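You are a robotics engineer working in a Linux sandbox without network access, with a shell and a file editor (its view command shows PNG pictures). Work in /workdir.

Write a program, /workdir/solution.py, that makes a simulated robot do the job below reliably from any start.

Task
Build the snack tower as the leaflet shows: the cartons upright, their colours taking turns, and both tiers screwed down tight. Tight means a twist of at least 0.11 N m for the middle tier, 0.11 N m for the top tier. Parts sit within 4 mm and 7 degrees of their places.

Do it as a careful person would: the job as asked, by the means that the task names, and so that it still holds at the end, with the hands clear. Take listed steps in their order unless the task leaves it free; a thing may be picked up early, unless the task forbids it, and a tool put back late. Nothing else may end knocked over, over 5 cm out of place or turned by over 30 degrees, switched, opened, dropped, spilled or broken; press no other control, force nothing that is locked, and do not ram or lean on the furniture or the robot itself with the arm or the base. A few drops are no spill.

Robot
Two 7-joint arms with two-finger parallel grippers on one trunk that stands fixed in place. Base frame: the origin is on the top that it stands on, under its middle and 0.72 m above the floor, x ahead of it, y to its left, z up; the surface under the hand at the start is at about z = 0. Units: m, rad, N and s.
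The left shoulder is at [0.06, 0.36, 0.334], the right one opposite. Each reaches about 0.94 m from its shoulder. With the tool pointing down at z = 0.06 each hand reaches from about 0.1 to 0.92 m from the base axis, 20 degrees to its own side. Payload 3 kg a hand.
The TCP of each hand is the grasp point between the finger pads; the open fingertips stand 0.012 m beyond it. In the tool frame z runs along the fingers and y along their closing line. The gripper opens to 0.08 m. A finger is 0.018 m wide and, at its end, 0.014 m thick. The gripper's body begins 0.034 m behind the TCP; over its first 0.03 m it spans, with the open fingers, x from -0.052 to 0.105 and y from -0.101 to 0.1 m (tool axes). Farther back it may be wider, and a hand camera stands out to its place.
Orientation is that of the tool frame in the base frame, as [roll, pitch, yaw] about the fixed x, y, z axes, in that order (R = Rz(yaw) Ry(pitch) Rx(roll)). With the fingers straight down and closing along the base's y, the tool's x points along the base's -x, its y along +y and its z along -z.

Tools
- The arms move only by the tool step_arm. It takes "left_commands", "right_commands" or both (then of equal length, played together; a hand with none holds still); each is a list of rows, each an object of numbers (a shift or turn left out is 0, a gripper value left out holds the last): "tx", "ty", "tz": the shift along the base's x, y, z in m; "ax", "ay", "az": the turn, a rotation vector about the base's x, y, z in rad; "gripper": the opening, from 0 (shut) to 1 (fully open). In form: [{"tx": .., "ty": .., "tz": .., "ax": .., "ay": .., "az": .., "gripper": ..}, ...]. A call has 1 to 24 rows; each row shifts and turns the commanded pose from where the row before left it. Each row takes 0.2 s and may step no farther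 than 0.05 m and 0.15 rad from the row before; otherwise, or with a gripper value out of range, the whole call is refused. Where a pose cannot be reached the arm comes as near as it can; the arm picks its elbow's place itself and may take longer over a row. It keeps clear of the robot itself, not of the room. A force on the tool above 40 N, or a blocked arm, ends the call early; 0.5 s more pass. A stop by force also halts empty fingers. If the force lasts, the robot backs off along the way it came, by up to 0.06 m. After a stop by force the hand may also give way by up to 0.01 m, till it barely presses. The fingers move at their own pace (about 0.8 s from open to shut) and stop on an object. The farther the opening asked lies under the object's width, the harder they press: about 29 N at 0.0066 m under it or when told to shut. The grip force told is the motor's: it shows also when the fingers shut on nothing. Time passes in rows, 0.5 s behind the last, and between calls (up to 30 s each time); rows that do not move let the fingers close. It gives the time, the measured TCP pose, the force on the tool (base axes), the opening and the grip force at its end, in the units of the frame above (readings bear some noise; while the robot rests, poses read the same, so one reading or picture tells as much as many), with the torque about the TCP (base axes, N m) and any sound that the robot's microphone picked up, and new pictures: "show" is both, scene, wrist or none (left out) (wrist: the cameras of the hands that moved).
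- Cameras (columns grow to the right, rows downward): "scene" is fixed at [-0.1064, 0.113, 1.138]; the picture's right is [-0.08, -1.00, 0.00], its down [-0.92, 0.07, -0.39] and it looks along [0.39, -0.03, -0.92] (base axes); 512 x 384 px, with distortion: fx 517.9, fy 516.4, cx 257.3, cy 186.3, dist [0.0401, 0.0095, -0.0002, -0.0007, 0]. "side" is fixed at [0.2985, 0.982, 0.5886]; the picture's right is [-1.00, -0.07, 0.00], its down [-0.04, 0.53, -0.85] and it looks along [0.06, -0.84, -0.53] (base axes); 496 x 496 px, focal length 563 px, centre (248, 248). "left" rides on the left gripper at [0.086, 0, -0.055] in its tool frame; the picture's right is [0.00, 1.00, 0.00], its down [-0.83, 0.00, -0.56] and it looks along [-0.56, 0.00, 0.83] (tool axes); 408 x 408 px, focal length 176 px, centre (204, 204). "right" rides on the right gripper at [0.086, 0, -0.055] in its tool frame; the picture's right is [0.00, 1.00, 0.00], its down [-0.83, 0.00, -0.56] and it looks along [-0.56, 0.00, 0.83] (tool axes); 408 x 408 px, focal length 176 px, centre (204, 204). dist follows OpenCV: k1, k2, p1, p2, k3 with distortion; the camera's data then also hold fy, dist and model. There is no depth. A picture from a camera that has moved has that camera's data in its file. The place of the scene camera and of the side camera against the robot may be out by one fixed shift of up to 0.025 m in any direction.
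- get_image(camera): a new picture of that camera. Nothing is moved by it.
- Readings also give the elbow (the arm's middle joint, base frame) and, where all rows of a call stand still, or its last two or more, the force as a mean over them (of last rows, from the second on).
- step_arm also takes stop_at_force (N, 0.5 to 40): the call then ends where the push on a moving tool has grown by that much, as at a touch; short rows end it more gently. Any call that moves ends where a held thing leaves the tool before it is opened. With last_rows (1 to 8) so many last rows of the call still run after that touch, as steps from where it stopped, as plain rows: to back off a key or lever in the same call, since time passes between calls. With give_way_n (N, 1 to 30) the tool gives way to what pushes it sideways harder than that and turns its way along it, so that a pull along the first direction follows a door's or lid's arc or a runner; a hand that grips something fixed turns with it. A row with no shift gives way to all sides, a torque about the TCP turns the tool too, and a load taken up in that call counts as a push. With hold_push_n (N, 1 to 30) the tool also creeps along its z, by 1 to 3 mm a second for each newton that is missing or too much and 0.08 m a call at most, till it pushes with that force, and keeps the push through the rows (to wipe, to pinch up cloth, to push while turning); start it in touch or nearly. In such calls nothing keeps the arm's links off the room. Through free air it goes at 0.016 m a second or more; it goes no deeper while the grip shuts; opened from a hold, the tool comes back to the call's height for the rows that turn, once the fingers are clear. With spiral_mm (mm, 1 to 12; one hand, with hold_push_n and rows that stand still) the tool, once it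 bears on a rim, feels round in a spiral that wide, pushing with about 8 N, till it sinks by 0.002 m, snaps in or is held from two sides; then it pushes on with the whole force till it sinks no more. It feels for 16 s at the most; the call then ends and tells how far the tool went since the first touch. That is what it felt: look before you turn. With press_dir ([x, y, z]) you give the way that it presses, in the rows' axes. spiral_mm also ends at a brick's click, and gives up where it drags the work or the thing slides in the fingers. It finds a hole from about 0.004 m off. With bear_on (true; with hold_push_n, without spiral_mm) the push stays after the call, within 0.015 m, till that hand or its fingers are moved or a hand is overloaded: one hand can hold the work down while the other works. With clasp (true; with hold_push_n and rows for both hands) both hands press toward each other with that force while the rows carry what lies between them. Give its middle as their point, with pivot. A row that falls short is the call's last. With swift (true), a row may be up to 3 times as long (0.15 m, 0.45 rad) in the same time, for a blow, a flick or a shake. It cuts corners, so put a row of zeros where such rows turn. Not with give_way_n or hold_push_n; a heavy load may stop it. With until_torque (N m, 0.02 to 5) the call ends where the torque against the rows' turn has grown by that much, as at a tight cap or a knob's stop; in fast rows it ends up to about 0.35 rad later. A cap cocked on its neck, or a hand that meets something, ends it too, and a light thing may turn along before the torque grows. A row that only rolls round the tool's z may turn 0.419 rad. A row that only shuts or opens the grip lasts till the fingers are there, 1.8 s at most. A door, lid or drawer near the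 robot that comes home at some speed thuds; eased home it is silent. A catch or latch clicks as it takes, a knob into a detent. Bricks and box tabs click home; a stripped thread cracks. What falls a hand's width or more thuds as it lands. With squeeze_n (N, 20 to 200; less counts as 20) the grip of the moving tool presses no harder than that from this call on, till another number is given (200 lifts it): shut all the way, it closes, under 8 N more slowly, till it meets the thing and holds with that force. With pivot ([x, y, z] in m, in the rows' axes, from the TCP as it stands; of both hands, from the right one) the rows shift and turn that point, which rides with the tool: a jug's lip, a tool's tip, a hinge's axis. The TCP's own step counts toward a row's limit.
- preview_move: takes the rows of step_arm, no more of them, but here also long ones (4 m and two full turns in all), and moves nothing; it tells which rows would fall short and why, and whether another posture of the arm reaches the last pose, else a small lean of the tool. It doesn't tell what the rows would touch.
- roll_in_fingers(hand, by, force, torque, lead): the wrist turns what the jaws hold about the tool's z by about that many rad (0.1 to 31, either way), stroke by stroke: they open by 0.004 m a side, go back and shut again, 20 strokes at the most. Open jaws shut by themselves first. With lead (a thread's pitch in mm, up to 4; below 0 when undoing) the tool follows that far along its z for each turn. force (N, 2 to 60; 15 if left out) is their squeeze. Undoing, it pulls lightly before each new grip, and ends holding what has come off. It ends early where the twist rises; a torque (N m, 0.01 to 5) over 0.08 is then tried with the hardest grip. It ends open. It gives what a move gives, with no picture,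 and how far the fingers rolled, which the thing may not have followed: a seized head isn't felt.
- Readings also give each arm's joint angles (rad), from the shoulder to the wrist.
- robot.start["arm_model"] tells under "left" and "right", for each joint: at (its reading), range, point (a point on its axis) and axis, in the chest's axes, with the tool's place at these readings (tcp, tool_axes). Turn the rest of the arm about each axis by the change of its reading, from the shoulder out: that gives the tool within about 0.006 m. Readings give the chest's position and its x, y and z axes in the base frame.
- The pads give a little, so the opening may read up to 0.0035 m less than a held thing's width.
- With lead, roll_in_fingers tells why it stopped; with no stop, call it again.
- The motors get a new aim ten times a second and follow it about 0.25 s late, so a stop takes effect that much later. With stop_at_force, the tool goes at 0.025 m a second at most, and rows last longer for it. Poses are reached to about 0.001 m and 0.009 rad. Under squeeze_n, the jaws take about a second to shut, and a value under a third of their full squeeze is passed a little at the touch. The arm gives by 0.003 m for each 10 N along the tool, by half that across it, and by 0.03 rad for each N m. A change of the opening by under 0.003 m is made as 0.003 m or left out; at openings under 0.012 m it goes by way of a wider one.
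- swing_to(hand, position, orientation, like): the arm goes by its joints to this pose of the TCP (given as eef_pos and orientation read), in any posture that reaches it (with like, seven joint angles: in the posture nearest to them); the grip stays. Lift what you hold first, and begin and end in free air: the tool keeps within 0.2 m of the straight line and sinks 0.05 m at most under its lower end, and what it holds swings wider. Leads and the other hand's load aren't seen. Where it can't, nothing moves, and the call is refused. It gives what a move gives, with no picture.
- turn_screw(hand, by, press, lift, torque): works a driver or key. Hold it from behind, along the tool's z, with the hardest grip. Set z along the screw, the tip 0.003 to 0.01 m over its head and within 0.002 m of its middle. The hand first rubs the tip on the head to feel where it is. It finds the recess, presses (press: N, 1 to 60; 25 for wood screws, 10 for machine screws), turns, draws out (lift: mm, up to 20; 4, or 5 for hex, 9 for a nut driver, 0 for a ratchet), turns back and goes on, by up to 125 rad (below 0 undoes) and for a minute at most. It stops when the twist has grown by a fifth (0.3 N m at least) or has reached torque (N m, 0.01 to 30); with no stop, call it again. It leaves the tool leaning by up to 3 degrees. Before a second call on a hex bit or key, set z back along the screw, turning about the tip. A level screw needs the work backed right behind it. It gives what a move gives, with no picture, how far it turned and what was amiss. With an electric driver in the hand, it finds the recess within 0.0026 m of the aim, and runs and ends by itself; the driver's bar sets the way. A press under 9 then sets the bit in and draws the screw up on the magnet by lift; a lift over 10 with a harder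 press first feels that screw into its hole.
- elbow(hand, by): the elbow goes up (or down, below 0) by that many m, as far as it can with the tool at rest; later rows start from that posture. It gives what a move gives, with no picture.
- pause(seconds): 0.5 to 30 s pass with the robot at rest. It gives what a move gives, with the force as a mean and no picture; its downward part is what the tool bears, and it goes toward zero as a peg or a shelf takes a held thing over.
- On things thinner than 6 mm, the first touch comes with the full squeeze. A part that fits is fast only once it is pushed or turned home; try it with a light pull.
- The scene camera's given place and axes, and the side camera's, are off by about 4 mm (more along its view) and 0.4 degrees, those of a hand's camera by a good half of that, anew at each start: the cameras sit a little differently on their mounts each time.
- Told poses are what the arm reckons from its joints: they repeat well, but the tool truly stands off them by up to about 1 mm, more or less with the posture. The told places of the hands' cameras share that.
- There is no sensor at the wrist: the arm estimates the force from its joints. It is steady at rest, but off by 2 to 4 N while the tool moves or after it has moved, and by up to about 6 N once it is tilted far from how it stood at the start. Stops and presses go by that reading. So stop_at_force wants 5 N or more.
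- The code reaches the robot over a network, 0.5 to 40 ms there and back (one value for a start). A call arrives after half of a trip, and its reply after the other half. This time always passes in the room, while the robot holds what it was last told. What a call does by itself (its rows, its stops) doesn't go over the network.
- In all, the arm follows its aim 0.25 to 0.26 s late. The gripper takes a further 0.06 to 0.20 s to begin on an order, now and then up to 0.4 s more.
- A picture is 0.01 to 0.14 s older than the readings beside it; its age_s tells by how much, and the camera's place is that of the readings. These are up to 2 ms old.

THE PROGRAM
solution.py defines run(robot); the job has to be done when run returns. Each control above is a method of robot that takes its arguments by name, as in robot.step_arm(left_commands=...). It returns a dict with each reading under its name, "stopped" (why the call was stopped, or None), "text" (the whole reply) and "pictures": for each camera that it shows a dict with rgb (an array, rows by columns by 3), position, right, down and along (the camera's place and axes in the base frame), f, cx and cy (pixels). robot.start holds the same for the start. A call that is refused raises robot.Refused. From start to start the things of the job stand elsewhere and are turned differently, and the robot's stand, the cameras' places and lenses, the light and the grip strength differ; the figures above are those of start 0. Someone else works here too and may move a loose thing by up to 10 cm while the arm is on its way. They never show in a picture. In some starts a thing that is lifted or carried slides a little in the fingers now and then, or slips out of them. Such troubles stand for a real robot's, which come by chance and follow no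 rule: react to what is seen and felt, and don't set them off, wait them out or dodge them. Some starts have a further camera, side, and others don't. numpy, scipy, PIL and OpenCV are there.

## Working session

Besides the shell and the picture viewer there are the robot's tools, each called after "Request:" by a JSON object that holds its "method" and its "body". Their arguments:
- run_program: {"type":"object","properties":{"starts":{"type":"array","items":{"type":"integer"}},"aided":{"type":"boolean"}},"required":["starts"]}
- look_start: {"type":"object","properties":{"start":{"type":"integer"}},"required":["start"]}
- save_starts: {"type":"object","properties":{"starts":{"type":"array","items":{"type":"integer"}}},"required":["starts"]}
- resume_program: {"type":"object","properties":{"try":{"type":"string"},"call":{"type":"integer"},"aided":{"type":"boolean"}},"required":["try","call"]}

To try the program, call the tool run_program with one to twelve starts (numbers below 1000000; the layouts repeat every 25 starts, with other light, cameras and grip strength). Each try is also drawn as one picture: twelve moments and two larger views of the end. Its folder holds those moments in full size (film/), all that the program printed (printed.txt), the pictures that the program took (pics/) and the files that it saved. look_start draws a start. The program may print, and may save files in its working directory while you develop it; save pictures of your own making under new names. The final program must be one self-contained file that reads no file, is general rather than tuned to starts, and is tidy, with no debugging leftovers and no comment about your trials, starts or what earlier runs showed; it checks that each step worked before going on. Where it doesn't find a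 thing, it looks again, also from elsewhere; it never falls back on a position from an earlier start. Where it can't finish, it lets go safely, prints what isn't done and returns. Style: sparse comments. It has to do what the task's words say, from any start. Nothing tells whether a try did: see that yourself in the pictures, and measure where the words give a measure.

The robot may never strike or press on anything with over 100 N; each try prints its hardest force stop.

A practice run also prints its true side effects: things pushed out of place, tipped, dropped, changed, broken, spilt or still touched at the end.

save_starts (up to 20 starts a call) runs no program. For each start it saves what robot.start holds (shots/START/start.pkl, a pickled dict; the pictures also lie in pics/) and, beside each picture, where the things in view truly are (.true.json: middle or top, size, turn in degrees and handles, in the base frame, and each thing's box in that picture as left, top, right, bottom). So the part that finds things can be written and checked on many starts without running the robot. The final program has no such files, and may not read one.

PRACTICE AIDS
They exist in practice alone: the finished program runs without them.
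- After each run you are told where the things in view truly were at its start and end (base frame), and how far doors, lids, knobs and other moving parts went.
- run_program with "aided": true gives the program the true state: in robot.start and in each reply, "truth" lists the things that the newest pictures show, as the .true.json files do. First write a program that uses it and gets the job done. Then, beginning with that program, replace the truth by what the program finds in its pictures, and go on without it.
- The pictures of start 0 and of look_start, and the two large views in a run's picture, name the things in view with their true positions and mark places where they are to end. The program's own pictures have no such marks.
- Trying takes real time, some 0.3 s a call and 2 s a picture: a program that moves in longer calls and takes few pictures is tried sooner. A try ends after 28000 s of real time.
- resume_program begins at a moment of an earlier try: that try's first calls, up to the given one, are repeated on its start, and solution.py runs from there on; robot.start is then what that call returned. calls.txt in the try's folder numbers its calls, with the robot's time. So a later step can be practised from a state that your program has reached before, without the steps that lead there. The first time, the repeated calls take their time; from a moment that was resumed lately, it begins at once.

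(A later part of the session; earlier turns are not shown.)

View /workdir/v/a.png

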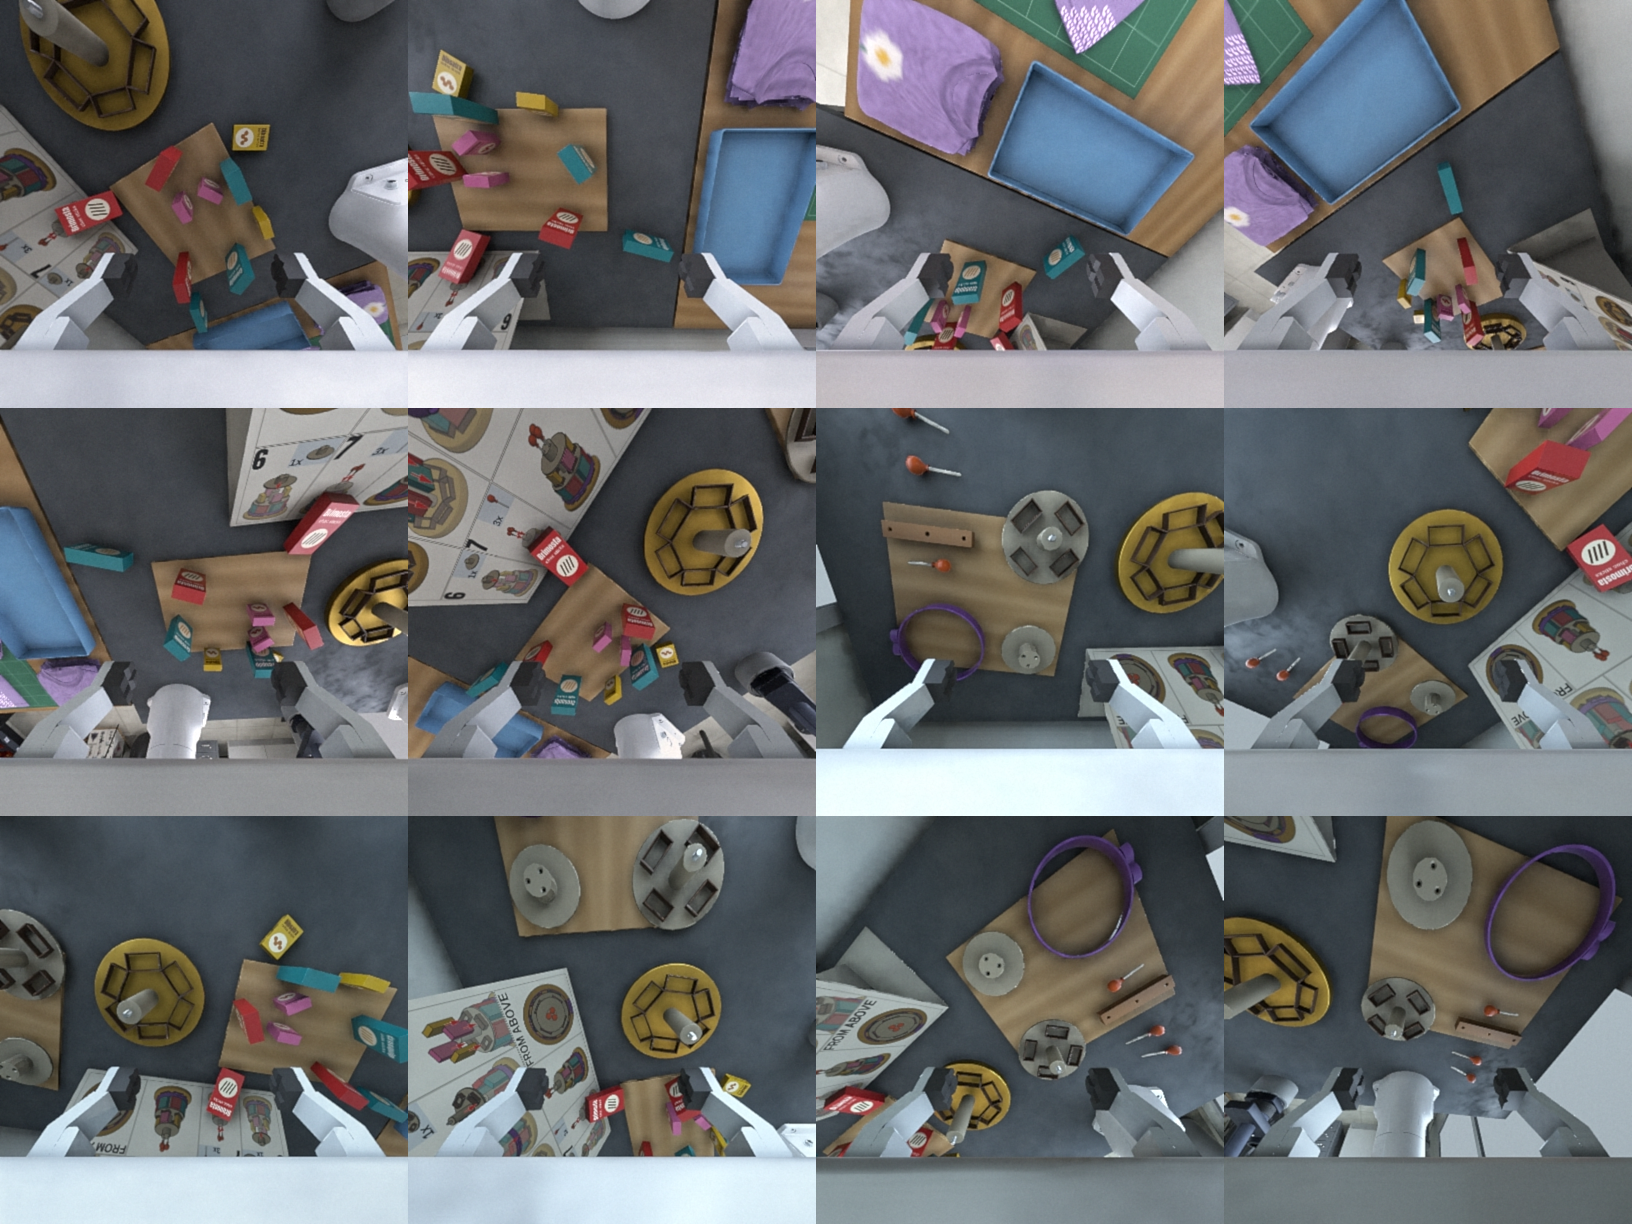

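Request:
{"method": "run_program", "body": {"starts": [22,33,58,25,108,4,5,6,7,9,10,11], "aided": true}}

```text
start 22: the program ran to its end; ended at 35 s after 27 calls; force stops 2, the hardest at 42 N; side effects: none; picture: runs/005_start22/film.png
truly, at the start (base frame, m): gold tower base middle [0.294, 0.088, 0.062], turned 7.0 degrees; red biscuit carton middle [0.281, 0.484, 0.052], turned 150.0 degrees; teal biscuit carton middle [0.25, 0.351, 0.052], turned 23.0 degrees; red biscuit carton middle [0.339, 0.544, 0.052], turned -40.0 degrees; teal biscuit carton middle [0.364, 0.306, 0.052], turned -151.0 degrees; red biscuit carton middle [0.21, 0.429, 0.052], turned 90.0 degrees; teal biscuit carton middle [0.38, 0.443, 0.052], turned -155.0 degrees; pink sweet carton middle [0.26, 0.417, 0.036], turned 178.0 degrees; yellow sweet carton middle [0.239, 0.269, 0.036], turned -81.0 degrees; pink sweet carton middle [0.413, 0.402, 0.036], turned -4.0 degrees; yellow sweet carton middle [0.314, 0.273, 0.036], turned 109.0 degrees; purple ribbon hoop middle [0.371, -0.395, 0.019], turned 176.0 degrees; orange lollipop middle [0.234, -0.352, 0.015], turned 174.0 degrees; orange lollipop middle [0.344, -0.265, 0.015], turned 160.0 degrees; orange lollipop middle [0.252, -0.286, 0.015], turned 32.0 degrees; middle tier middle [0.196, -0.129, 0.047], turned -82.0 degrees
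truly, at the end (base frame, m): gold tower base middle [0.294, 0.088, 0.062], turned 7.0 degrees; red biscuit carton middle [0.281, 0.484, 0.052], turned 150.0 degrees; teal biscuit carton middle [0.25, 0.351, 0.052], turned 23.0 degrees; red biscuit carton middle [0.339, 0.544, 0.052], turned -40.0 degrees; teal biscuit carton middle [0.364, 0.306, 0.052], turned -151.0 degrees; red biscuit carton middle [0.21, 0.429, 0.052], turned 90.0 degrees; teal biscuit carton middle [0.38, 0.443, 0.052], turned -155.0 degrees; pink sweet carton middle [0.26, 0.417, 0.036], turned 178.0 degrees; yellow sweet carton middle [0.239, 0.269, 0.036], turned -81.0 degrees; pink sweet carton middle [0.413, 0.402, 0.036], turned -4.0 degrees; yellow sweet carton middle [0.314, 0.273, 0.036], turned 109.0 degrees; purple ribbon hoop middle [0.371, -0.395, 0.019], turned 176.0 degrees; orange lollipop middle [0.234, -0.352, 0.015], turned 174.0 degrees; orange lollipop middle [0.344, -0.265, 0.015], turned 160.0 degrees; orange lollipop middle [0.252, -0.286, 0.015], turned 32.0 degrees; middle tier middle [0.196, -0.129, 0.047], turned -82.0 degrees

start 33: the program ran to its end; ended at 41 s after 27 calls; force stops 0; side effects: pressed on shop window with the arm or base; picture: runs/005_start33/film.png
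truly, at the start (base frame, m): gold tower base middle [0.353, -0.003, 0.062], turned 4.0 degrees; red biscuit carton middle [0.448, 0.304, 0.052], turned 22.0 degrees; teal biscuit carton middle [0.241, 0.323, 0.052], turned 75.0 degrees; red biscuit carton middle [0.417, 0.226, 0.052], turned 2.0 degrees; teal biscuit carton middle [0.334, 0.289, 0.052], turned 151.0 degrees; red biscuit carton middle [0.284, 0.235, 0.052], turned 64.0 degrees; teal biscuit carton middle [0.357, 0.333, 0.052], turned -2.0 degrees; pink sweet carton middle [0.458, 0.353, 0.036], turned 17.0 degrees; yellow sweet carton middle [0.422, 0.474, 0.009], turned 169.0 degrees; pink sweet carton middle [0.251, 0.411, 0.036], turned 85.0 degrees; yellow sweet carton middle [0.363, 0.393, 0.036], turned 149.0 degrees; purple ribbon hoop middle [0.479, -0.399, 0.019], turned 176.0 degrees; orange lollipop middle [0.277, -0.327, 0.015], turned -6.0 degrees; orange lollipop middle [0.359, -0.432, 0.015], turned 83.0 degrees; orange lollipop middle [0.327, -0.479, 0.01], turned -62.0 degrees; middle tier middle [0.341, -0.223, 0.047], turned -88.0 degrees
truly, at the end (base frame, m): gold tower base middle [0.353, -0.003, 0.062], turned 4.0 degrees; red biscuit carton middle [0.448, 0.304, 0.052], turned 22.0 degrees; teal biscuit carton middle [0.241, 0.323, 0.052], turned 75.0 degrees; red biscuit carton middle [0.417, 0.226, 0.052], turned 2.0 degrees; teal biscuit carton middle [0.334, 0.289, 0.052], turned 151.0 degrees; red biscuit carton middle [0.284, 0.235, 0.052], turned 64.0 degrees; teal biscuit carton middle [0.357, 0.333, 0.052], turned -2.0 degrees; pink sweet carton middle [0.458, 0.353, 0.036], turned 17.0 degrees; yellow sweet carton middle [0.422, 0.474, 0.009], turned 169.0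 degrees; pink sweet carton middle [0.251, 0.411, 0.036], turned 85.0 degrees; yellow sweet carton middle [0.363, 0.393, 0.036], turned 149.0 degrees; purple ribbon hoop middle [0.479, -0.399, 0.019], turned 176.0 degrees; orange lollipop middle [0.277, -0.327, 0.015], turned -6.0 degrees; orange lollipop middle [0.359, -0.432, 0.015], turned 83.0 degrees; orange lollipop middle [0.327, -0.479, 0.01], turned -62.0 degrees; middle tier middle [0.341, -0.223, 0.047], turned -88.0 degrees

start 58: the program ran to its end; ended at 201 s after 31 calls; force stops 0; side effects: none; picture: runs/005_start58/film.png
truly, at the start (base frame, m): gold tower base middle [0.353, -0.004, 0.062], turned 4.0 degrees; red biscuit carton middle [0.448, 0.304, 0.052], turned 22.0 degrees; teal biscuit carton middle [0.241, 0.323, 0.052], turned 75.0 degrees; red biscuit carton middle [0.417, 0.226, 0.052], turned 2.0 degrees; teal biscuit carton middle [0.334, 0.289, 0.052], turned 151.0 degrees; red biscuit carton middle [0.284, 0.235, 0.052], turned 64.0 degrees; teal biscuit carton middle [0.357, 0.333, 0.052], turned -2.0 degrees; pink sweet carton middle [0.458, 0.353, 0.036], turned 17.0 degrees; yellow sweet carton middle [0.422, 0.474, 0.009], turned 169.0 degrees; pink sweet carton middle [0.251, 0.411, 0.036], turned 85.0 degrees; yellow sweet carton middle [0.363, 0.393, 0.036], turned 149.0 degrees; purple ribbon hoop middle [0.479, -0.399, 0.019], turned 176.0 degrees; orange lollipop middle [0.276, -0.327, 0.015], turned -6.0 degrees; orange lollipop middle [0.359, -0.432, 0.015], turned 83.0 degrees; orange lollipop middle [0.327, -0.479, 0.01], turned -62.0 degrees; middle tier middle [0.34, -0.223, 0.047], turned -88.0 degrees
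truly, at the end (base frame, m): gold tower base middle [0.352, -0.004, 0.062], turned -81.0 degrees; red biscuit carton middle [0.448, 0.304, 0.052], turned 22.0 degrees; teal biscuit carton middle [0.241, 0.323, 0.052], turned 75.0 degrees; red biscuit carton middle [0.417, 0.226, 0.052], turned 2.0 degrees; teal biscuit carton middle [0.334, 0.289, 0.052], turned 151.0 degrees; red biscuit carton middle [0.284, 0.235, 0.052], turned 64.0 degrees; teal biscuit carton middle [0.357, 0.333, 0.052], turned -2.0 degrees; pink sweet carton middle [0.458, 0.353, 0.036], turned 17.0 degrees; yellow sweet carton middle [0.422, 0.474, 0.009], turned 169.0 degrees; pink sweet carton middle [0.251, 0.411, 0.036], turned 85.0 degrees; yellow sweet carton middle [0.363, 0.393, 0.036], turned 149.0 degrees; purple ribbon hoop middle [0.479, -0.399, 0.019], turned 176.0 degrees; orange lollipop middle [0.276, -0.327, 0.015], turned -6.0 degrees; orange lollipop middle [0.359, -0.432, 0.015], turned 83.0 degrees; orange lollipop middle [0.327, -0.479, 0.01], turned -62.0 degrees; middle tier middle [0.352, -0.004, 0.151], turned -170.0 degrees

start 25: the program ran to its end; ended at 28 s after 21 calls; force stops 0; side effects: tower pop is still touched; picture: runs/005_start25/film.png
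truly, at the start (base frame, m): gold tower base middle [0.325, 0.135, 0.062], turned -92.0 degrees; red biscuit carton middle [0.438, 0.47, 0.052], turned -13.0 degrees; teal biscuit carton middle [0.176, 0.532, 0.024], turned 14.0 degrees; red biscuit carton middle [0.416, 0.393, 0.052], turned 110.0 degrees; teal biscuit carton middle [0.32, 0.357, 0.052], turned 26.0 degrees; red biscuit carton middle [0.539, 0.445, 0.024], turned 106.0 degrees; teal biscuit carton middle [0.427, 0.31, 0.052], turned 38.0 degrees; pink sweet carton middle [0.324, 0.506, 0.036], turned 44.0 degrees; yellow sweet carton middle [0.263, 0.287, 0.036], turned 89.0 degrees; pink sweet carton middle [0.409, 0.531, 0.036], turned -10.0 degrees; yellow sweet carton middle [0.307, 0.423, 0.036], turned -149.0 degrees; purple ribbon hoop middle [0.464, -0.385, 0.019], turned -162.0 degrees; orange lollipop middle [0.199, -0.289, 0.007], turned -26.0 degrees; orange lollipop middle [0.44, -0.251, 0.015], turned -167.0 degrees; orange lollipop middle [0.326, -0.369, 0.012], turned -172.0 degrees; middle tier middle [0.309, -0.081, 0.047], turned -94.0 degrees
truly, at the end (base frame, m): gold tower base middle [0.325, 0.135, 0.062], turned -92.0 degrees; red biscuit carton middle [0.438, 0.47, 0.052], turned -13.0 degrees; teal biscuit carton middle [0.176, 0.532, 0.024], turned 14.0 degrees; red biscuit carton middle [0.416, 0.393, 0.052], turned 110.0 degrees; teal biscuit carton middle [0.32, 0.357, 0.052], turned 26.0 degrees; red biscuit carton middle [0.539, 0.445, 0.024], turned 106.0 degrees; teal biscuit carton middle [0.427, 0.31, 0.052], turned 38.0 degrees; pink sweet carton middle [0.324, 0.506, 0.036], turned 44.0 degrees; yellow sweet carton middle [0.263, 0.287, 0.036],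 turned 89.0 degrees; pink sweet carton middle [0.409, 0.531, 0.036], turned -10.0 degrees; yellow sweet carton middle [0.307, 0.423, 0.036], turned -149.0 degrees; purple ribbon hoop middle [0.466, -0.389, 0.017], turned -162.0 degrees; orange lollipop middle [0.199, -0.289, 0.007], turned -26.0 degrees; orange lollipop middle [0.434, -0.224, 0.085], turned -104.0 degrees; orange lollipop middle [0.326, -0.369, 0.012], turned -172.0 degrees; middle tier middle [0.309, -0.081, 0.047], turned -94.0 degrees

start 108: the program ran to its end; ended at 60 s after 43 calls; force stops 1, the hardest at 40 N; side effects: none; picture: runs/005_start108/film.png
truly, at the start (base frame, m): gold tower base middle [0.353, -0.004, 0.062], turned 4.0 degrees; red biscuit carton middle [0.448, 0.304, 0.052], turned 22.0 degrees; teal biscuit carton middle [0.241, 0.323, 0.052], turned 75.0 degrees; red biscuit carton middle [0.417, 0.226, 0.052], turned 2.0 degrees; teal biscuit carton middle [0.334, 0.289, 0.052], turned 151.0 degrees; red biscuit carton middle [0.284, 0.235, 0.052], turned 64.0 degrees; teal biscuit carton middle [0.357, 0.333, 0.052], turned -2.0 degrees; pink sweet carton middle [0.458, 0.353, 0.036], turned 17.0 degrees; yellow sweet carton middle [0.422, 0.474, 0.009], turned 169.0 degrees; pink sweet carton middle [0.251, 0.411, 0.036], turned 85.0 degrees; yellow sweet carton middle [0.363, 0.393, 0.036], turned 149.0 degrees; purple ribbon hoop middle [0.479, -0.399, 0.019], turned 176.0 degrees; orange lollipop middle [0.276, -0.327, 0.015], turned -6.0 degrees; orange lollipop middle [0.359, -0.432, 0.015], turned 83.0 degrees; orange lollipop middle [0.327, -0.479, 0.01], turned -62.0 degrees; middle tier middle [0.34, -0.223, 0.047], turned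 -88.0 degrees
truly, at the end (base frame, m): gold tower base middle [0.353, -0.004, 0.062], turned 4.0 degrees; red biscuit carton middle [0.443, 0.303, 0.052], turned 20.0 degrees; teal biscuit carton middle [0.241, 0.323, 0.052], turned 75.0 degrees; red biscuit carton middle [0.303, -0.037, 0.064], turned -56.0 degrees; teal biscuit carton middle [0.334, 0.289, 0.052], turned 151.0 degrees; red biscuit carton middle [0.284, 0.235, 0.052], turned 64.0 degrees; teal biscuit carton middle [0.403, 0.031, 0.064], turned -56.0 degrees; pink sweet carton middle [0.458, 0.353, 0.036], turned 17.0 degrees; yellow sweet carton middle [0.422, 0.474, 0.009], turned 169.0 degrees; pink sweet carton middle [0.251, 0.411, 0.036], turned 85.0 degrees; yellow sweet carton middle [0.363, 0.393, 0.036], turned 149.0 degrees; purple ribbon hoop middle [0.479, -0.399, 0.019], turned 176.0 degrees; orange lollipop middle [0.276, -0.327, 0.015], turned -6.0 degrees; orange lollipop middle [0.359, -0.432, 0.015], turned 83.0 degrees; orange lollipop middle [0.327, -0.479, 0.01], turned -62.0 degrees; middle tier middle [0.34, -0.223, 0.047], turned -88.0 degrees

start 4: the program ran to its end; ended at 10 s after 6 calls; force stops 0; side effects: none; picture: runs/005_start4/film.png
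truly, at the start (base frame, m): gold tower base middle [0.372, 0.105, 0.062], turned 89.0 degrees; red biscuit carton middle [0.412, 0.519, 0.052], turned 116.0 degrees; teal biscuit carton middle [0.187, 0.42, 0.011], turned 84.0 degrees; red biscuit carton middle [0.5, 0.295, 0.037], turned -88.0 degrees; teal biscuit carton middle [0.308, 0.318, 0.052], turned -179.0 degrees; red biscuit carton middle [0.524, 0.507, 0.011], turned 108.0 degrees; teal biscuit carton middle [0.333, 0.519, 0.052], turned 67.0 degrees; pink sweet carton middle [0.305, 0.446, 0.036], turned -41.0 degrees; yellow sweet carton middle [0.273, 0.228, 0.009], turned 42.0 degrees; pink sweet carton middle [0.243, 0.518, 0.036], turned 9.0 degrees; yellow sweet carton middle [0.325, 0.228, 0.019], turned 105.0 degrees; purple ribbon hoop middle [0.484, -0.364, 0.019], turned 112.0 degrees; orange lollipop middle [0.28, -0.356, 0.015], turned -168.0 degrees; orange lollipop middle [0.342, -0.302, 0.015], turned -54.0 degrees; orange lollipop middle [0.395, -0.199, 0.015], turned 125.0 degrees; middle tier middle [0.255, -0.151, 0.046], turned -102.0 degrees
truly, at the end (base frame, m): gold tower base middle [0.372, 0.105, 0.062], turned 89.0 degrees; red biscuit carton middle [0.412, 0.519, 0.052], turned 116.0 degrees; teal biscuit carton middle [0.187, 0.42, 0.011], turned 84.0 degrees; red biscuit carton middle [0.5, 0.295, 0.037], turned -88.0 degrees; teal biscuit carton middle [0.308, 0.318, 0.052], turned -179.0 degrees; red biscuit carton middle [0.524, 0.507, 0.011], turned 108.0 degrees; teal biscuit carton middle [0.333, 0.519, 0.052], turned 67.0 degrees; pink sweet carton middle [0.305, 0.446, 0.036], turned -41.0 degrees; yellow sweet carton middle [0.273, 0.228, 0.009],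 turned 42.0 degrees; pink sweet carton middle [0.243, 0.518, 0.036], turned 9.0 degrees; yellow sweet carton middle [0.325, 0.228, 0.019], turned 105.0 degrees; purple ribbon hoop middle [0.484, -0.364, 0.019], turned 112.0 degrees; orange lollipop middle [0.28, -0.356, 0.015], turned -168.0 degrees; orange lollipop middle [0.342, -0.302, 0.015], turned -54.0 degrees; orange lollipop middle [0.395, -0.199, 0.015], turned 125.0 degrees; middle tier middle [0.255, -0.151, 0.046], turned -102.0 degrees

start 5: the program ran to its end; ended at 12 s after 6 calls; force stops 0; side effects: none; picture: runs/005_start5/film.png
truly, at the start (base frame, m): gold tower base middle [0.254, 0.001, 0.062], turned 97.0 degrees; red biscuit carton middle [0.436, 0.445, 0.052], turned 179.0 degrees; teal biscuit carton middle [0.411, 0.225, 0.052], turned -44.0 degrees; red biscuit carton middle [0.502, 0.228, 0.039], turned -103.0 degrees; teal biscuit carton middle [0.416, 0.314, 0.052], turned -72.0 degrees; red biscuit carton middle [0.257, 0.188, 0.052], turned -98.0 degrees; teal biscuit carton middle [0.332, 0.336, 0.052], turned 101.0 degrees; pink sweet carton middle [0.209, 0.404, 0.009], turned -72.0 degrees; yellow sweet carton middle [0.281, 0.352, 0.036], turned 115.0 degrees; pink sweet carton middle [0.317, 0.421, 0.036], turned -144.0 degrees; yellow sweet carton middle [0.318, 0.172, 0.036], turned -122.0 degrees; purple ribbon hoop middle [0.459, -0.448, 0.019], turned -148.0 degrees; orange lollipop middle [0.245, -0.418, 0.012], turned 120.0 degrees; orange lollipop middle [0.301, -0.295, 0.015], turned -86.0 degrees; orange lollipop middle [0.229, -0.355, 0.007], turned -3.0 degrees; middle tier middle [0.34, -0.218, 0.047], turned -91.0 degrees
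truly, at the end (base frame, m): gold tower base middle [0.254, 0.001, 0.062], turned 97.0 degrees; red biscuit carton middle [0.436, 0.445, 0.052], turned 179.0 degrees; teal biscuit carton middle [0.411, 0.225, 0.052], turned -44.0 degrees; red biscuit carton middle [0.502, 0.228, 0.039], turned -103.0 degrees; teal biscuit carton middle [0.416, 0.314, 0.052], turned -72.0 degrees; red biscuit carton middle [0.257, 0.188, 0.052], turned -98.0 degrees; teal biscuit carton middle [0.332, 0.336, 0.052], turned 101.0 degrees; pink sweet carton middle [0.209, 0.404, 0.009], turned -72.0 degrees; yellow sweet carton middle [0.281, 0.352, 0.036], turned 115.0 degrees; pink sweet carton middle [0.317, 0.421, 0.036], turned -144.0 degrees; yellow sweet carton middle [0.318, 0.172, 0.036], turned -122.0 degrees; purple ribbon hoop middle [0.459, -0.448, 0.019], turned -148.0 degrees; orange lollipop middle [0.245, -0.418, 0.012], turned 120.0 degrees; orange lollipop middle [0.301, -0.295, 0.015], turned -86.0 degrees; orange lollipop middle [0.229, -0.355, 0.007], turned -3.0 degrees; middle tier middle [0.34, -0.218, 0.047], turned -91.0 degrees

start 6: the program ran to its end; ended at 14 s after 6 calls; force stops 0; side effects: none; picture: runs/005_start6/film.png
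truly, at the start (base frame, m): gold tower base middle [0.316, -0.083, 0.062], turned -180.0 degrees; red biscuit carton middle [0.446, 0.149, 0.052], turned -111.0 degrees; teal biscuit carton middle [0.226, 0.401, 0.011], turned -138.0 degrees; red biscuit carton middle [0.31, 0.287, 0.052], turned -149.0 degrees; teal biscuit carton middle [0.179, 0.092, 0.024], turned 5.0 degrees; red biscuit carton middle [0.394, 0.207, 0.052], turned -113.0 degrees; teal biscuit carton middle [0.379, 0.118, 0.052], turned -89.0 degrees; pink sweet carton middle [0.329, 0.203, 0.036], turned 175.0 degrees; yellow sweet carton middle [0.217, 0.231, 0.009], turned 55.0 degrees; pink sweet carton middle [0.379, 0.036, 0.009], turned -127.0 degrees; yellow sweet carton middle [0.213, 0.281, 0.009], turned 83.0 degrees; purple ribbon hoop middle [0.489, -0.56, 0.017], turned -146.0 degrees; orange lollipop middle [0.323, -0.481, 0.015], turned 3.0 degrees; orange lollipop middle [0.172, -0.445, 0.013], turned 169.0 degrees; orange lollipop middle [0.346, -0.623, 0.007], turned 162.0 degrees; middle tier middle [0.243, -0.314, 0.047], turned 94.0 degrees
truly, at the end (base frame, m): gold tower base middle [0.316, -0.083, 0.062], turned -180.0 degrees; red biscuit carton middle [0.446, 0.149, 0.052], turned -111.0 degrees; teal biscuit carton middle [0.226, 0.401, 0.011], turned -138.0 degrees; red biscuit carton middle [0.31, 0.287, 0.052], turned -149.0 degrees; teal biscuit carton middle [0.179, 0.092, 0.024], turned 5.0 degrees; red biscuit carton middle [0.394, 0.207, 0.052], turned -113.0 degrees; teal biscuit carton middle [0.379, 0.118, 0.052], turned -89.0 degrees; pink sweet carton middle [0.329, 0.203, 0.036], turned 175.0 degrees; yellow sweet carton middle [0.217, 0.231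, 0.009], turned 55.0 degrees; pink sweet carton middle [0.379, 0.036, 0.009], turned -127.0 degrees; yellow sweet carton middle [0.213, 0.281, 0.009], turned 83.0 degrees; purple ribbon hoop middle [0.489, -0.56, 0.017], turned -146.0 degrees; orange lollipop middle [0.323, -0.481, 0.015], turned 3.0 degrees; orange lollipop middle [0.172, -0.445, 0.013], turned 169.0 degrees; orange lollipop middle [0.346, -0.623, 0.007], turned 162.0 degrees; middle tier middle [0.243, -0.314, 0.047], turned 94.0 degrees

start 7: the program ran to its end; ended at 12 s after 6 calls; force stops 0; side effects: none; picture: runs/005_start7/film.png
truly, at the start (base frame, m): gold tower base middle [0.296, -0.084, 0.062], turned 72.0 degrees; red biscuit carton middle [0.414, 0.234, 0.052], turned -85.0 degrees; teal biscuit carton middle [0.286, 0.421, 0.024], turned -92.0 degrees; red biscuit carton middle [0.372, 0.299, 0.052], turned -9.0 degrees; teal biscuit carton middle [0.413, 0.149, 0.052], turned 79.0 degrees; red biscuit carton middle [0.504, 0.194, 0.034], turned -90.0 degrees; teal biscuit carton middle [0.17, 0.202, 0.02], turned -66.0 degrees; pink sweet carton middle [0.31, 0.262, 0.036], turned -145.0 degrees; yellow sweet carton middle [0.449, 0.3, 0.036], turned 147.0 degrees; pink sweet carton middle [0.206, 0.262, 0.009], turned -70.0 degrees; yellow sweet carton middle [0.317, 0.093, 0.036], turned 86.0 degrees; purple ribbon hoop middle [0.481, -0.547, 0.019], turned 83.0 degrees; orange lollipop middle [0.159, -0.518, 0.007], turned 30.0 degrees; orange lollipop middle [0.233, -0.455, 0.007], turned 16.0 degrees; orange lollipop middle [0.324, -0.53, 0.046], turned -78.0 degrees; middle tier middle [0.34, -0.32, 0.047], turned -87.0 degrees
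truly, at the end (base frame, m): gold tower base middle [0.296, -0.084, 0.062], turned 72.0 degrees; red biscuit carton middle [0.414, 0.234, 0.052], turned -85.0 degrees; teal biscuit carton middle [0.286, 0.421, 0.024], turned -92.0 degrees; red biscuit carton middle [0.372, 0.299, 0.052], turned -9.0 degrees; teal biscuit carton middle [0.413, 0.149, 0.052], turned 79.0 degrees; red biscuit carton middle [0.504, 0.194, 0.034], turned -90.0 degrees; teal biscuit carton middle [0.17, 0.202, 0.02], turned -66.0 degrees; pink sweet carton middle [0.31, 0.262, 0.036], turned -145.0 degrees; yellow sweet carton middle [0.449, 0.3, 0.036], turned 147.0 degrees; pink sweet carton middle [0.206, 0.262, 0.009], turned -70.0 degrees; yellow sweet carton middle [0.317, 0.093, 0.036], turned 86.0 degrees; purple ribbon hoop middle [0.481, -0.547, 0.019], turned 83.0 degrees; orange lollipop middle [0.159, -0.518, 0.007], turned 30.0 degrees; orange lollipop middle [0.233, -0.455, 0.007], turned 16.0 degrees; orange lollipop middle [0.324, -0.53, 0.046], turned -78.0 degrees; middle tier middle [0.34, -0.32, 0.047], turned -87.0 degrees

start 9: the program ran to its end; ended at 12 s after 6 calls; force stops 0; side effects: none; picture: runs/005_start9/film.png
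truly, at the start (base frame, m): gold tower base middle [0.358, 0.01, 0.062], turned -90.0 degrees; red biscuit carton middle [0.466, 0.393, 0.052], turned -129.0 degrees; teal biscuit carton middle [0.191, 0.273, 0.011], turned 126.0 degrees; red biscuit carton middle [0.399, 0.12, 0.028], turned -11.0 degrees; teal biscuit carton middle [0.297, 0.338, 0.052], turned 174.0 degrees; red biscuit carton middle [0.211, 0.098, 0.024], turned -115.0 degrees; teal biscuit carton middle [0.502, 0.169, 0.049], turned 172.0 degrees; pink sweet carton middle [0.286, 0.445, 0.036], turned 28.0 degrees; yellow sweet carton middle [0.434, 0.498, 0.009], turned 163.0 degrees; pink sweet carton middle [0.208, 0.236, 0.019], turned -130.0 degrees; yellow sweet carton middle [0.44, 0.227, 0.036], turned 42.0 degrees; purple ribbon hoop middle [0.519, -0.438, 0.019], turned 69.0 degrees; orange lollipop middle [0.302, -0.402, 0.012], turned 159.0 degrees; orange lollipop middle [0.41, -0.299, 0.015], turned 85.0 degrees; orange lollipop middle [0.312, -0.468, 0.01], turned -120.0 degrees; middle tier middle [0.376, -0.184, 0.047], turned 98.0 degrees
truly, at the end (base frame, m): gold tower base middle [0.358, 0.01, 0.062], turned -90.0 degrees; red biscuit carton middle [0.466, 0.393, 0.052], turned -129.0 degrees; teal biscuit carton middle [0.191, 0.273, 0.011], turned 126.0 degrees; red biscuit carton middle [0.399, 0.12, 0.028], turned -11.0 degrees; teal biscuit carton middle [0.297, 0.338, 0.052], turned 174.0 degrees; red biscuit carton middle [0.211, 0.098, 0.024], turned -115.0 degrees; teal biscuit carton middle [0.502, 0.169, 0.049], turned 172.0 degrees; pink sweet carton middle [0.286, 0.445, 0.036], turned 28.0 degrees; yellow sweet carton middle [0.434, 0.498, 0.009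], turned 163.0 degrees; pink sweet carton middle [0.208, 0.236, 0.019], turned -130.0 degrees; yellow sweet carton middle [0.44, 0.227, 0.036], turned 42.0 degrees; purple ribbon hoop middle [0.519, -0.438, 0.019], turned 69.0 degrees; orange lollipop middle [0.302, -0.402, 0.012], turned 159.0 degrees; orange lollipop middle [0.41, -0.299, 0.015], turned 85.0 degrees; orange lollipop middle [0.312, -0.468, 0.01], turned -120.0 degrees; middle tier middle [0.376, -0.184, 0.047], turned 98.0 degrees

start 10: the program ran to its end; ended at 12 s after 6 calls; force stops 0; side effects: none; picture: runs/005_start10/film.png
truly, at the start (base frame, m): gold tower base middle [0.292, -0.091, 0.062], turned -179.0 degrees; red biscuit carton middle [0.436, 0.334, 0.052], turned -29.0 degrees; teal biscuit carton middle [0.38, 0.019, 0.021], turned -24.0 degrees; red biscuit carton middle [0.536, 0.283, 0.024], turned 13.0 degrees; teal biscuit carton middle [0.244, 0.025, 0.023], turned -8.0 degrees; red biscuit carton middle [0.341, 0.207, 0.052], turned -43.0 degrees; teal biscuit carton middle [0.334, 0.133, 0.052], turned 178.0 degrees; pink sweet carton middle [0.212, 0.366, 0.009], turned -140.0 degrees; yellow sweet carton middle [0.204, 0.264, 0.009], turned 110.0 degrees; pink sweet carton middle [0.49, 0.161, 0.009], turned 86.0 degrees; yellow sweet carton middle [0.311, 0.269, 0.036], turned -47.0 degrees; purple ribbon hoop middle [0.473, -0.575, 0.019], turned -157.0 degrees; orange lollipop middle [0.334, -0.528, 0.015], turned 38.0 degrees; orange lollipop middle [0.427, -0.333, 0.015], turned -4.0 degrees; orange lollipop middle [0.247, -0.447, 0.012], turned 120.0 degrees; middle tier middle [0.317, -0.343, 0.047], turned -88.0 degrees
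truly, at the end (base frame, m): gold tower base middle [0.292, -0.091, 0.062], turned -179.0 degrees; red biscuit carton middle [0.436, 0.334, 0.052], turned -29.0 degrees; teal biscuit carton middle [0.38, 0.019, 0.021], turned -24.0 degrees; red biscuit carton middle [0.536, 0.283, 0.024], turned 13.0 degrees; teal biscuit carton middle [0.244, 0.025, 0.023], turned -8.0 degrees; red biscuit carton middle [0.341, 0.207, 0.052], turned -43.0 degrees; teal biscuit carton middle [0.334, 0.133, 0.052], turned 178.0 degrees; pink sweet carton middle [0.212, 0.366, 0.009], turned -140.0 degrees; yellow sweet carton middle [0.204, 0.264, 0.009], turned 110.0 degrees; pink sweet carton middle [0.49, 0.161, 0.009], turned 86.0 degrees; yellow sweet carton middle [0.311, 0.269, 0.036], turned -47.0 degrees; purple ribbon hoop middle [0.473, -0.575, 0.019], turned -157.0 degrees; orange lollipop middle [0.334, -0.528, 0.015], turned 38.0 degrees; orange lollipop middle [0.427, -0.333, 0.015], turned -4.0 degrees; orange lollipop middle [0.247, -0.447, 0.012], turned 120.0 degrees; middle tier middle [0.317, -0.343, 0.047], turned -88.0 degrees

start 11: the program ran to its end; ended at 10 s after 6 calls; force stops 0; side effects: none; picture: runs/005_start11/film.png
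truly, at the start (base frame, m): gold tower base middle [0.342, -0.006, 0.062], turned -94.0 degrees; red biscuit carton middle [0.433, 0.13, 0.011], turned -37.0 degrees; teal biscuit carton middle [0.353, 0.442, 0.052], turned 110.0 degrees; red biscuit carton middle [0.47, 0.42, 0.052], turned -130.0 degrees; teal biscuit carton middle [0.187, 0.266, 0.011], turned -56.0 degrees; red biscuit carton middle [0.464, 0.353, 0.052], turned 94.0 degrees; teal biscuit carton middle [0.363, 0.242, 0.052], turned -95.0 degrees; pink sweet carton middle [0.213, 0.239, 0.024], turned 74.0 degrees; yellow sweet carton middle [0.303, 0.311, 0.036], turned 19.0 degrees; pink sweet carton middle [0.366, 0.342, 0.036], turned 156.0 degrees; yellow sweet carton middle [0.284, 0.446, 0.036], turned 96.0 degrees; purple ribbon hoop middle [0.475, -0.447, 0.017], turned -38.0 degrees; orange lollipop middle [0.313, -0.453, 0.015], turned 115.0 degrees; orange lollipop middle [0.29, -0.373, 0.015], turned 9.0 degrees; orange lollipop middle [0.225, -0.347, 0.012], turned 19.0 degrees; middle tier middle [0.278, -0.225, 0.047], turned 1.0 degrees
truly, at the end (base frame, m): gold tower base middle [0.342, -0.006, 0.062], turned -94.0 degrees; red biscuit carton middle [0.433, 0.13, 0.011], turned -37.0 degrees; teal biscuit carton middle [0.353, 0.442, 0.052], turned 110.0 degrees; red biscuit carton middle [0.47, 0.42, 0.052], turned -130.0 degrees; teal biscuit carton middle [0.187, 0.266, 0.011], turned -56.0 degrees; red biscuit carton middle [0.464, 0.353, 0.052], turned 94.0 degrees; teal biscuit carton middle [0.363, 0.242, 0.052], turned -95.0 degrees; pink sweet carton middle [0.213, 0.239, 0.024], turned 74.0 degrees; yellow sweet carton middle [0.303, 0.311, 0.036], turned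 19.0 degrees; pink sweet carton middle [0.366, 0.342, 0.036], turned 156.0 degrees; yellow sweet carton middle [0.284, 0.446, 0.036], turned 96.0 degrees; purple ribbon hoop middle [0.475, -0.447, 0.017], turned -38.0 degrees; orange lollipop middle [0.313, -0.453, 0.015], turned 115.0 degrees; orange lollipop middle [0.29, -0.373, 0.015], turned 9.0 degrees; orange lollipop middle [0.225, -0.347, 0.012], turned 19.0 degrees; middle tier middle [0.278, -0.225, 0.047], turned 1.0 degrees
```

```bash
cd /workdir/runs; head -8 ../mon.txt; for d in 005*; do echo $d $(head -1 $d/out.txt | awk '{print $(NF-1)}') $(grep -c stopped $d/out.txt); done; grep -v '^go' 005_start22/out.txt | cut -c1-330
```

```text
Mem:            3984         274        3718          13         208        3710
0.00 0.00 0.00 1/126 1446
Mem:            3984         245        3798          13         125        3739
0.00 0.00 0.00 1/126 1450
Mem:            3984         245        3798          13         125        3739
0.00 0.00 0.00 2/126 1454
Mem:            3984         364        3648          13         188        3620
0.00 0.00 0.00 1/135 1475
005_start10 1728.4 0
005_start108 1727.4 5
005_start11 1698.0 0
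005_start22 1694.1 10
005_start25 1778.4 3
005_start33 1734.1 3
005_start4 1697.2 0
005_start5 1773.7 0
005_start58 1769.6 13
005_start6 1772.0 0
005_start7 1694.0 0
005_start9 1733.4 0
    {'stopped': None, 'time_s': 15.8, 'eef_pos': [0.4209, -0.2, 0.3006], 'orientation': [3.138, 0.002, 3.14], 'ft_force': [0.5, 3.0, 0.3], 'torque': [-0.3, -0.07, -0.05], 'width': 0.0799, 'gripper_force': 0.0, 'joint angles': [0.225, -0.44, 0.187, 2.601, 0.098, 0.972, 0.339], 'hardest press of base, trunk or arm so far': '32 N',
    {'stopped': None, 'time_s': 16.5, 'eef_pos': [0.4208, -0.2, 0.3007], 'orientation': [3.138, 0.002, 3.14], 'ft_force': [0.7, 3.1, 0.3], 'torque': [-0.32, -0.05, -0.06], 'width': 0.0799, 'gripper_force': 0.1, 'joint angles': [0.225, -0.44, 0.187, 2.601, 0.098, 0.972, 0.339], 'hardest press of base, trunk or arm so far': '32 N'
    {'stopped': None, 'time_s': 17.2, 'eef_pos': [0.422, -0.1997, 0.3005], 'orientation': [3.138, 0.002, 3.14], 'ft_force': [-0.2, 1.5, 0.6], 'torque': [-0.14, -0.15, -0.06], 'width': 0.0799, 'gripper_force': 0.0, 'joint angles': [0.225, -0.436, 0.187, 2.599, 0.098, 0.972, 0.34], 'hardest press of base, trunk or arm so far': '32
    {'stopped': None, 'time_s': 17.9, 'eef_pos': [0.422, -0.1997, 0.3005], 'orientation': [3.138, 0.002, 3.14], 'ft_force': [-0.2, 1.5, 0.6], 'torque': [-0.13, -0.15, -0.06], 'width': 0.0799, 'gripper_force': 0.0, 'joint angles': [0.225, -0.438, 0.187, 2.599, 0.098, 0.972, 0.34], 'hardest press of base, trunk or arm so far': '32
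    {'stopped': None, 'time_s': 18.7, 'eef_pos': [0.422, -0.1997, 0.3005], 'orientation': [3.138, 0.002, 3.14], 'ft_force': [-0.2, 1.4, 0.6], 'mean force': [-0.28, 1.48, 0.64], 'torque': [-0.13, -0.15, -0.05], 'width': 0.0799, 'gripper_force': 0.0, 'joint angles': [0.225, -0.438, 0.187, 2.599, 0.098, 0.972, 0.34], 'hardest press
    {'stopped': None, 'time_s': 19.4, 'eef_pos': [0.422, -0.1997, 0.3005], 'orientation': [3.138, 0.002, 3.14], 'ft_force': [-0.3, 1.4, 0.7], 'mean force': [-0.27, 1.47, 0.64], 'torque': [-0.13, -0.16, -0.06], 'width': 0.0799, 'gripper_force': 0.2, 'joint angles': [0.225, -0.436, 0.187, 2.599, 0.098, 0.972, 0.34], 'hardest press
every row is in reach 0.2591571807861328
right hand would fall short: row 1 (row 1: the arm would meet the other arm; short by 0.084 m and 0.0 rad; no clear posture reaches the last pose from here; it does with the tool turned by [0.524, 0.0, 0.0] rad about the base axes) 0.8412802219390869
swing [0.42 0.36 0.25] [0.8, -0.4, -0.8, 2.6, -0.3, 1.0, 0.3] -> [0.646, -0.578, -0.677, 2.754, -0.449, 0.909, 0.34] dq 0.8180000000000001 dt 2.0 2.5969269275665283 [-0.0001  0.0001 -0.0003] None
swing [0.42 0.36 0.25] [0, -0.4, 0, 2.6, 0, 1.0, 0] -> [-0.014, -0.464, 0.012, 2.772, 0.012, 0.836, -0.012] dq 0.6890000000000001 dt 1.8000000000000007 2.4563989639282227 [ 0.      0.0002 -0.0003] None
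swing [0.42 0.3  0.25] [0, -0.4, 0, 2.6, 0, 1.0, 0] -> [0.063, -0.449, 0.11, 2.758, 0.063, 0.833, 0.117] dq 0.129 dt 0.9000000000000021 2.468578815460205 [ 0.     -0.0003 -0.0003] None
swing [0.35 0.1  0.2 ] [0.7, -0.4, 0, 2.6, 0, 1.0, -2.3] -> [0.88, -0.257, -0.157, 2.738, -0.065, 0.654, -2.189] dq 2.306 dt 3.799999999999997 5.8684282302856445 [-0.0004  0.0001  0.    ] None
swing [0.2  0.45 0.2 ] [-0.5, -0.4, 0, 2.9, 0, 1.5, 0] -> [-0.51, -0.426, -0.044, 2.89, -0.03, 1.461, -0.007] dq 2.182 dt 3.6000000000000014 5.485980987548828 [ 0.0002 -0.0004 -0.0004] None
swing [0.2  0.45 0.1 ] [-0.5, 0.2, 0, 2.9, 0, 1.0, 0] -> [-0.499, -0.082, -0.051, 2.902, -0.024, 1.126, -0.007] dq 0.344 dt 1.3999999999999986 3.5237014293670654 [ 0.0018 -0.0002  0.0105] stopped (left hand): the force on the tool passed its limit at 40 N (the readings are from after the stop); the commanded pose is now the meas
swing [0.2  0.45 0.03] [-0.5, 0.2, 0, 2.9, 0, 1.0, 0] -> [-0.501, -0.066, -0.054, 2.892, -0.012, 1.124, -0.033] dq 0.026000000000000002 dt 1.0 2.310147762298584 [0.004  0.0004 0.0789] stopped (left hand): the force on the tool passed its limit at 42 N (the readings are from after the stop); the commanded pose is now the measured
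every row is in reach
every row is in reach
left hand would fall short: row 1 (row 1: joint 4 at its end (1 is at the shoulder); short by 0.015 m and 0.0 rad; no clear posture reaches the last pose from here; it does with the tool turned by [-0.157, -0.087, 0.192] rad about the base axes)
```

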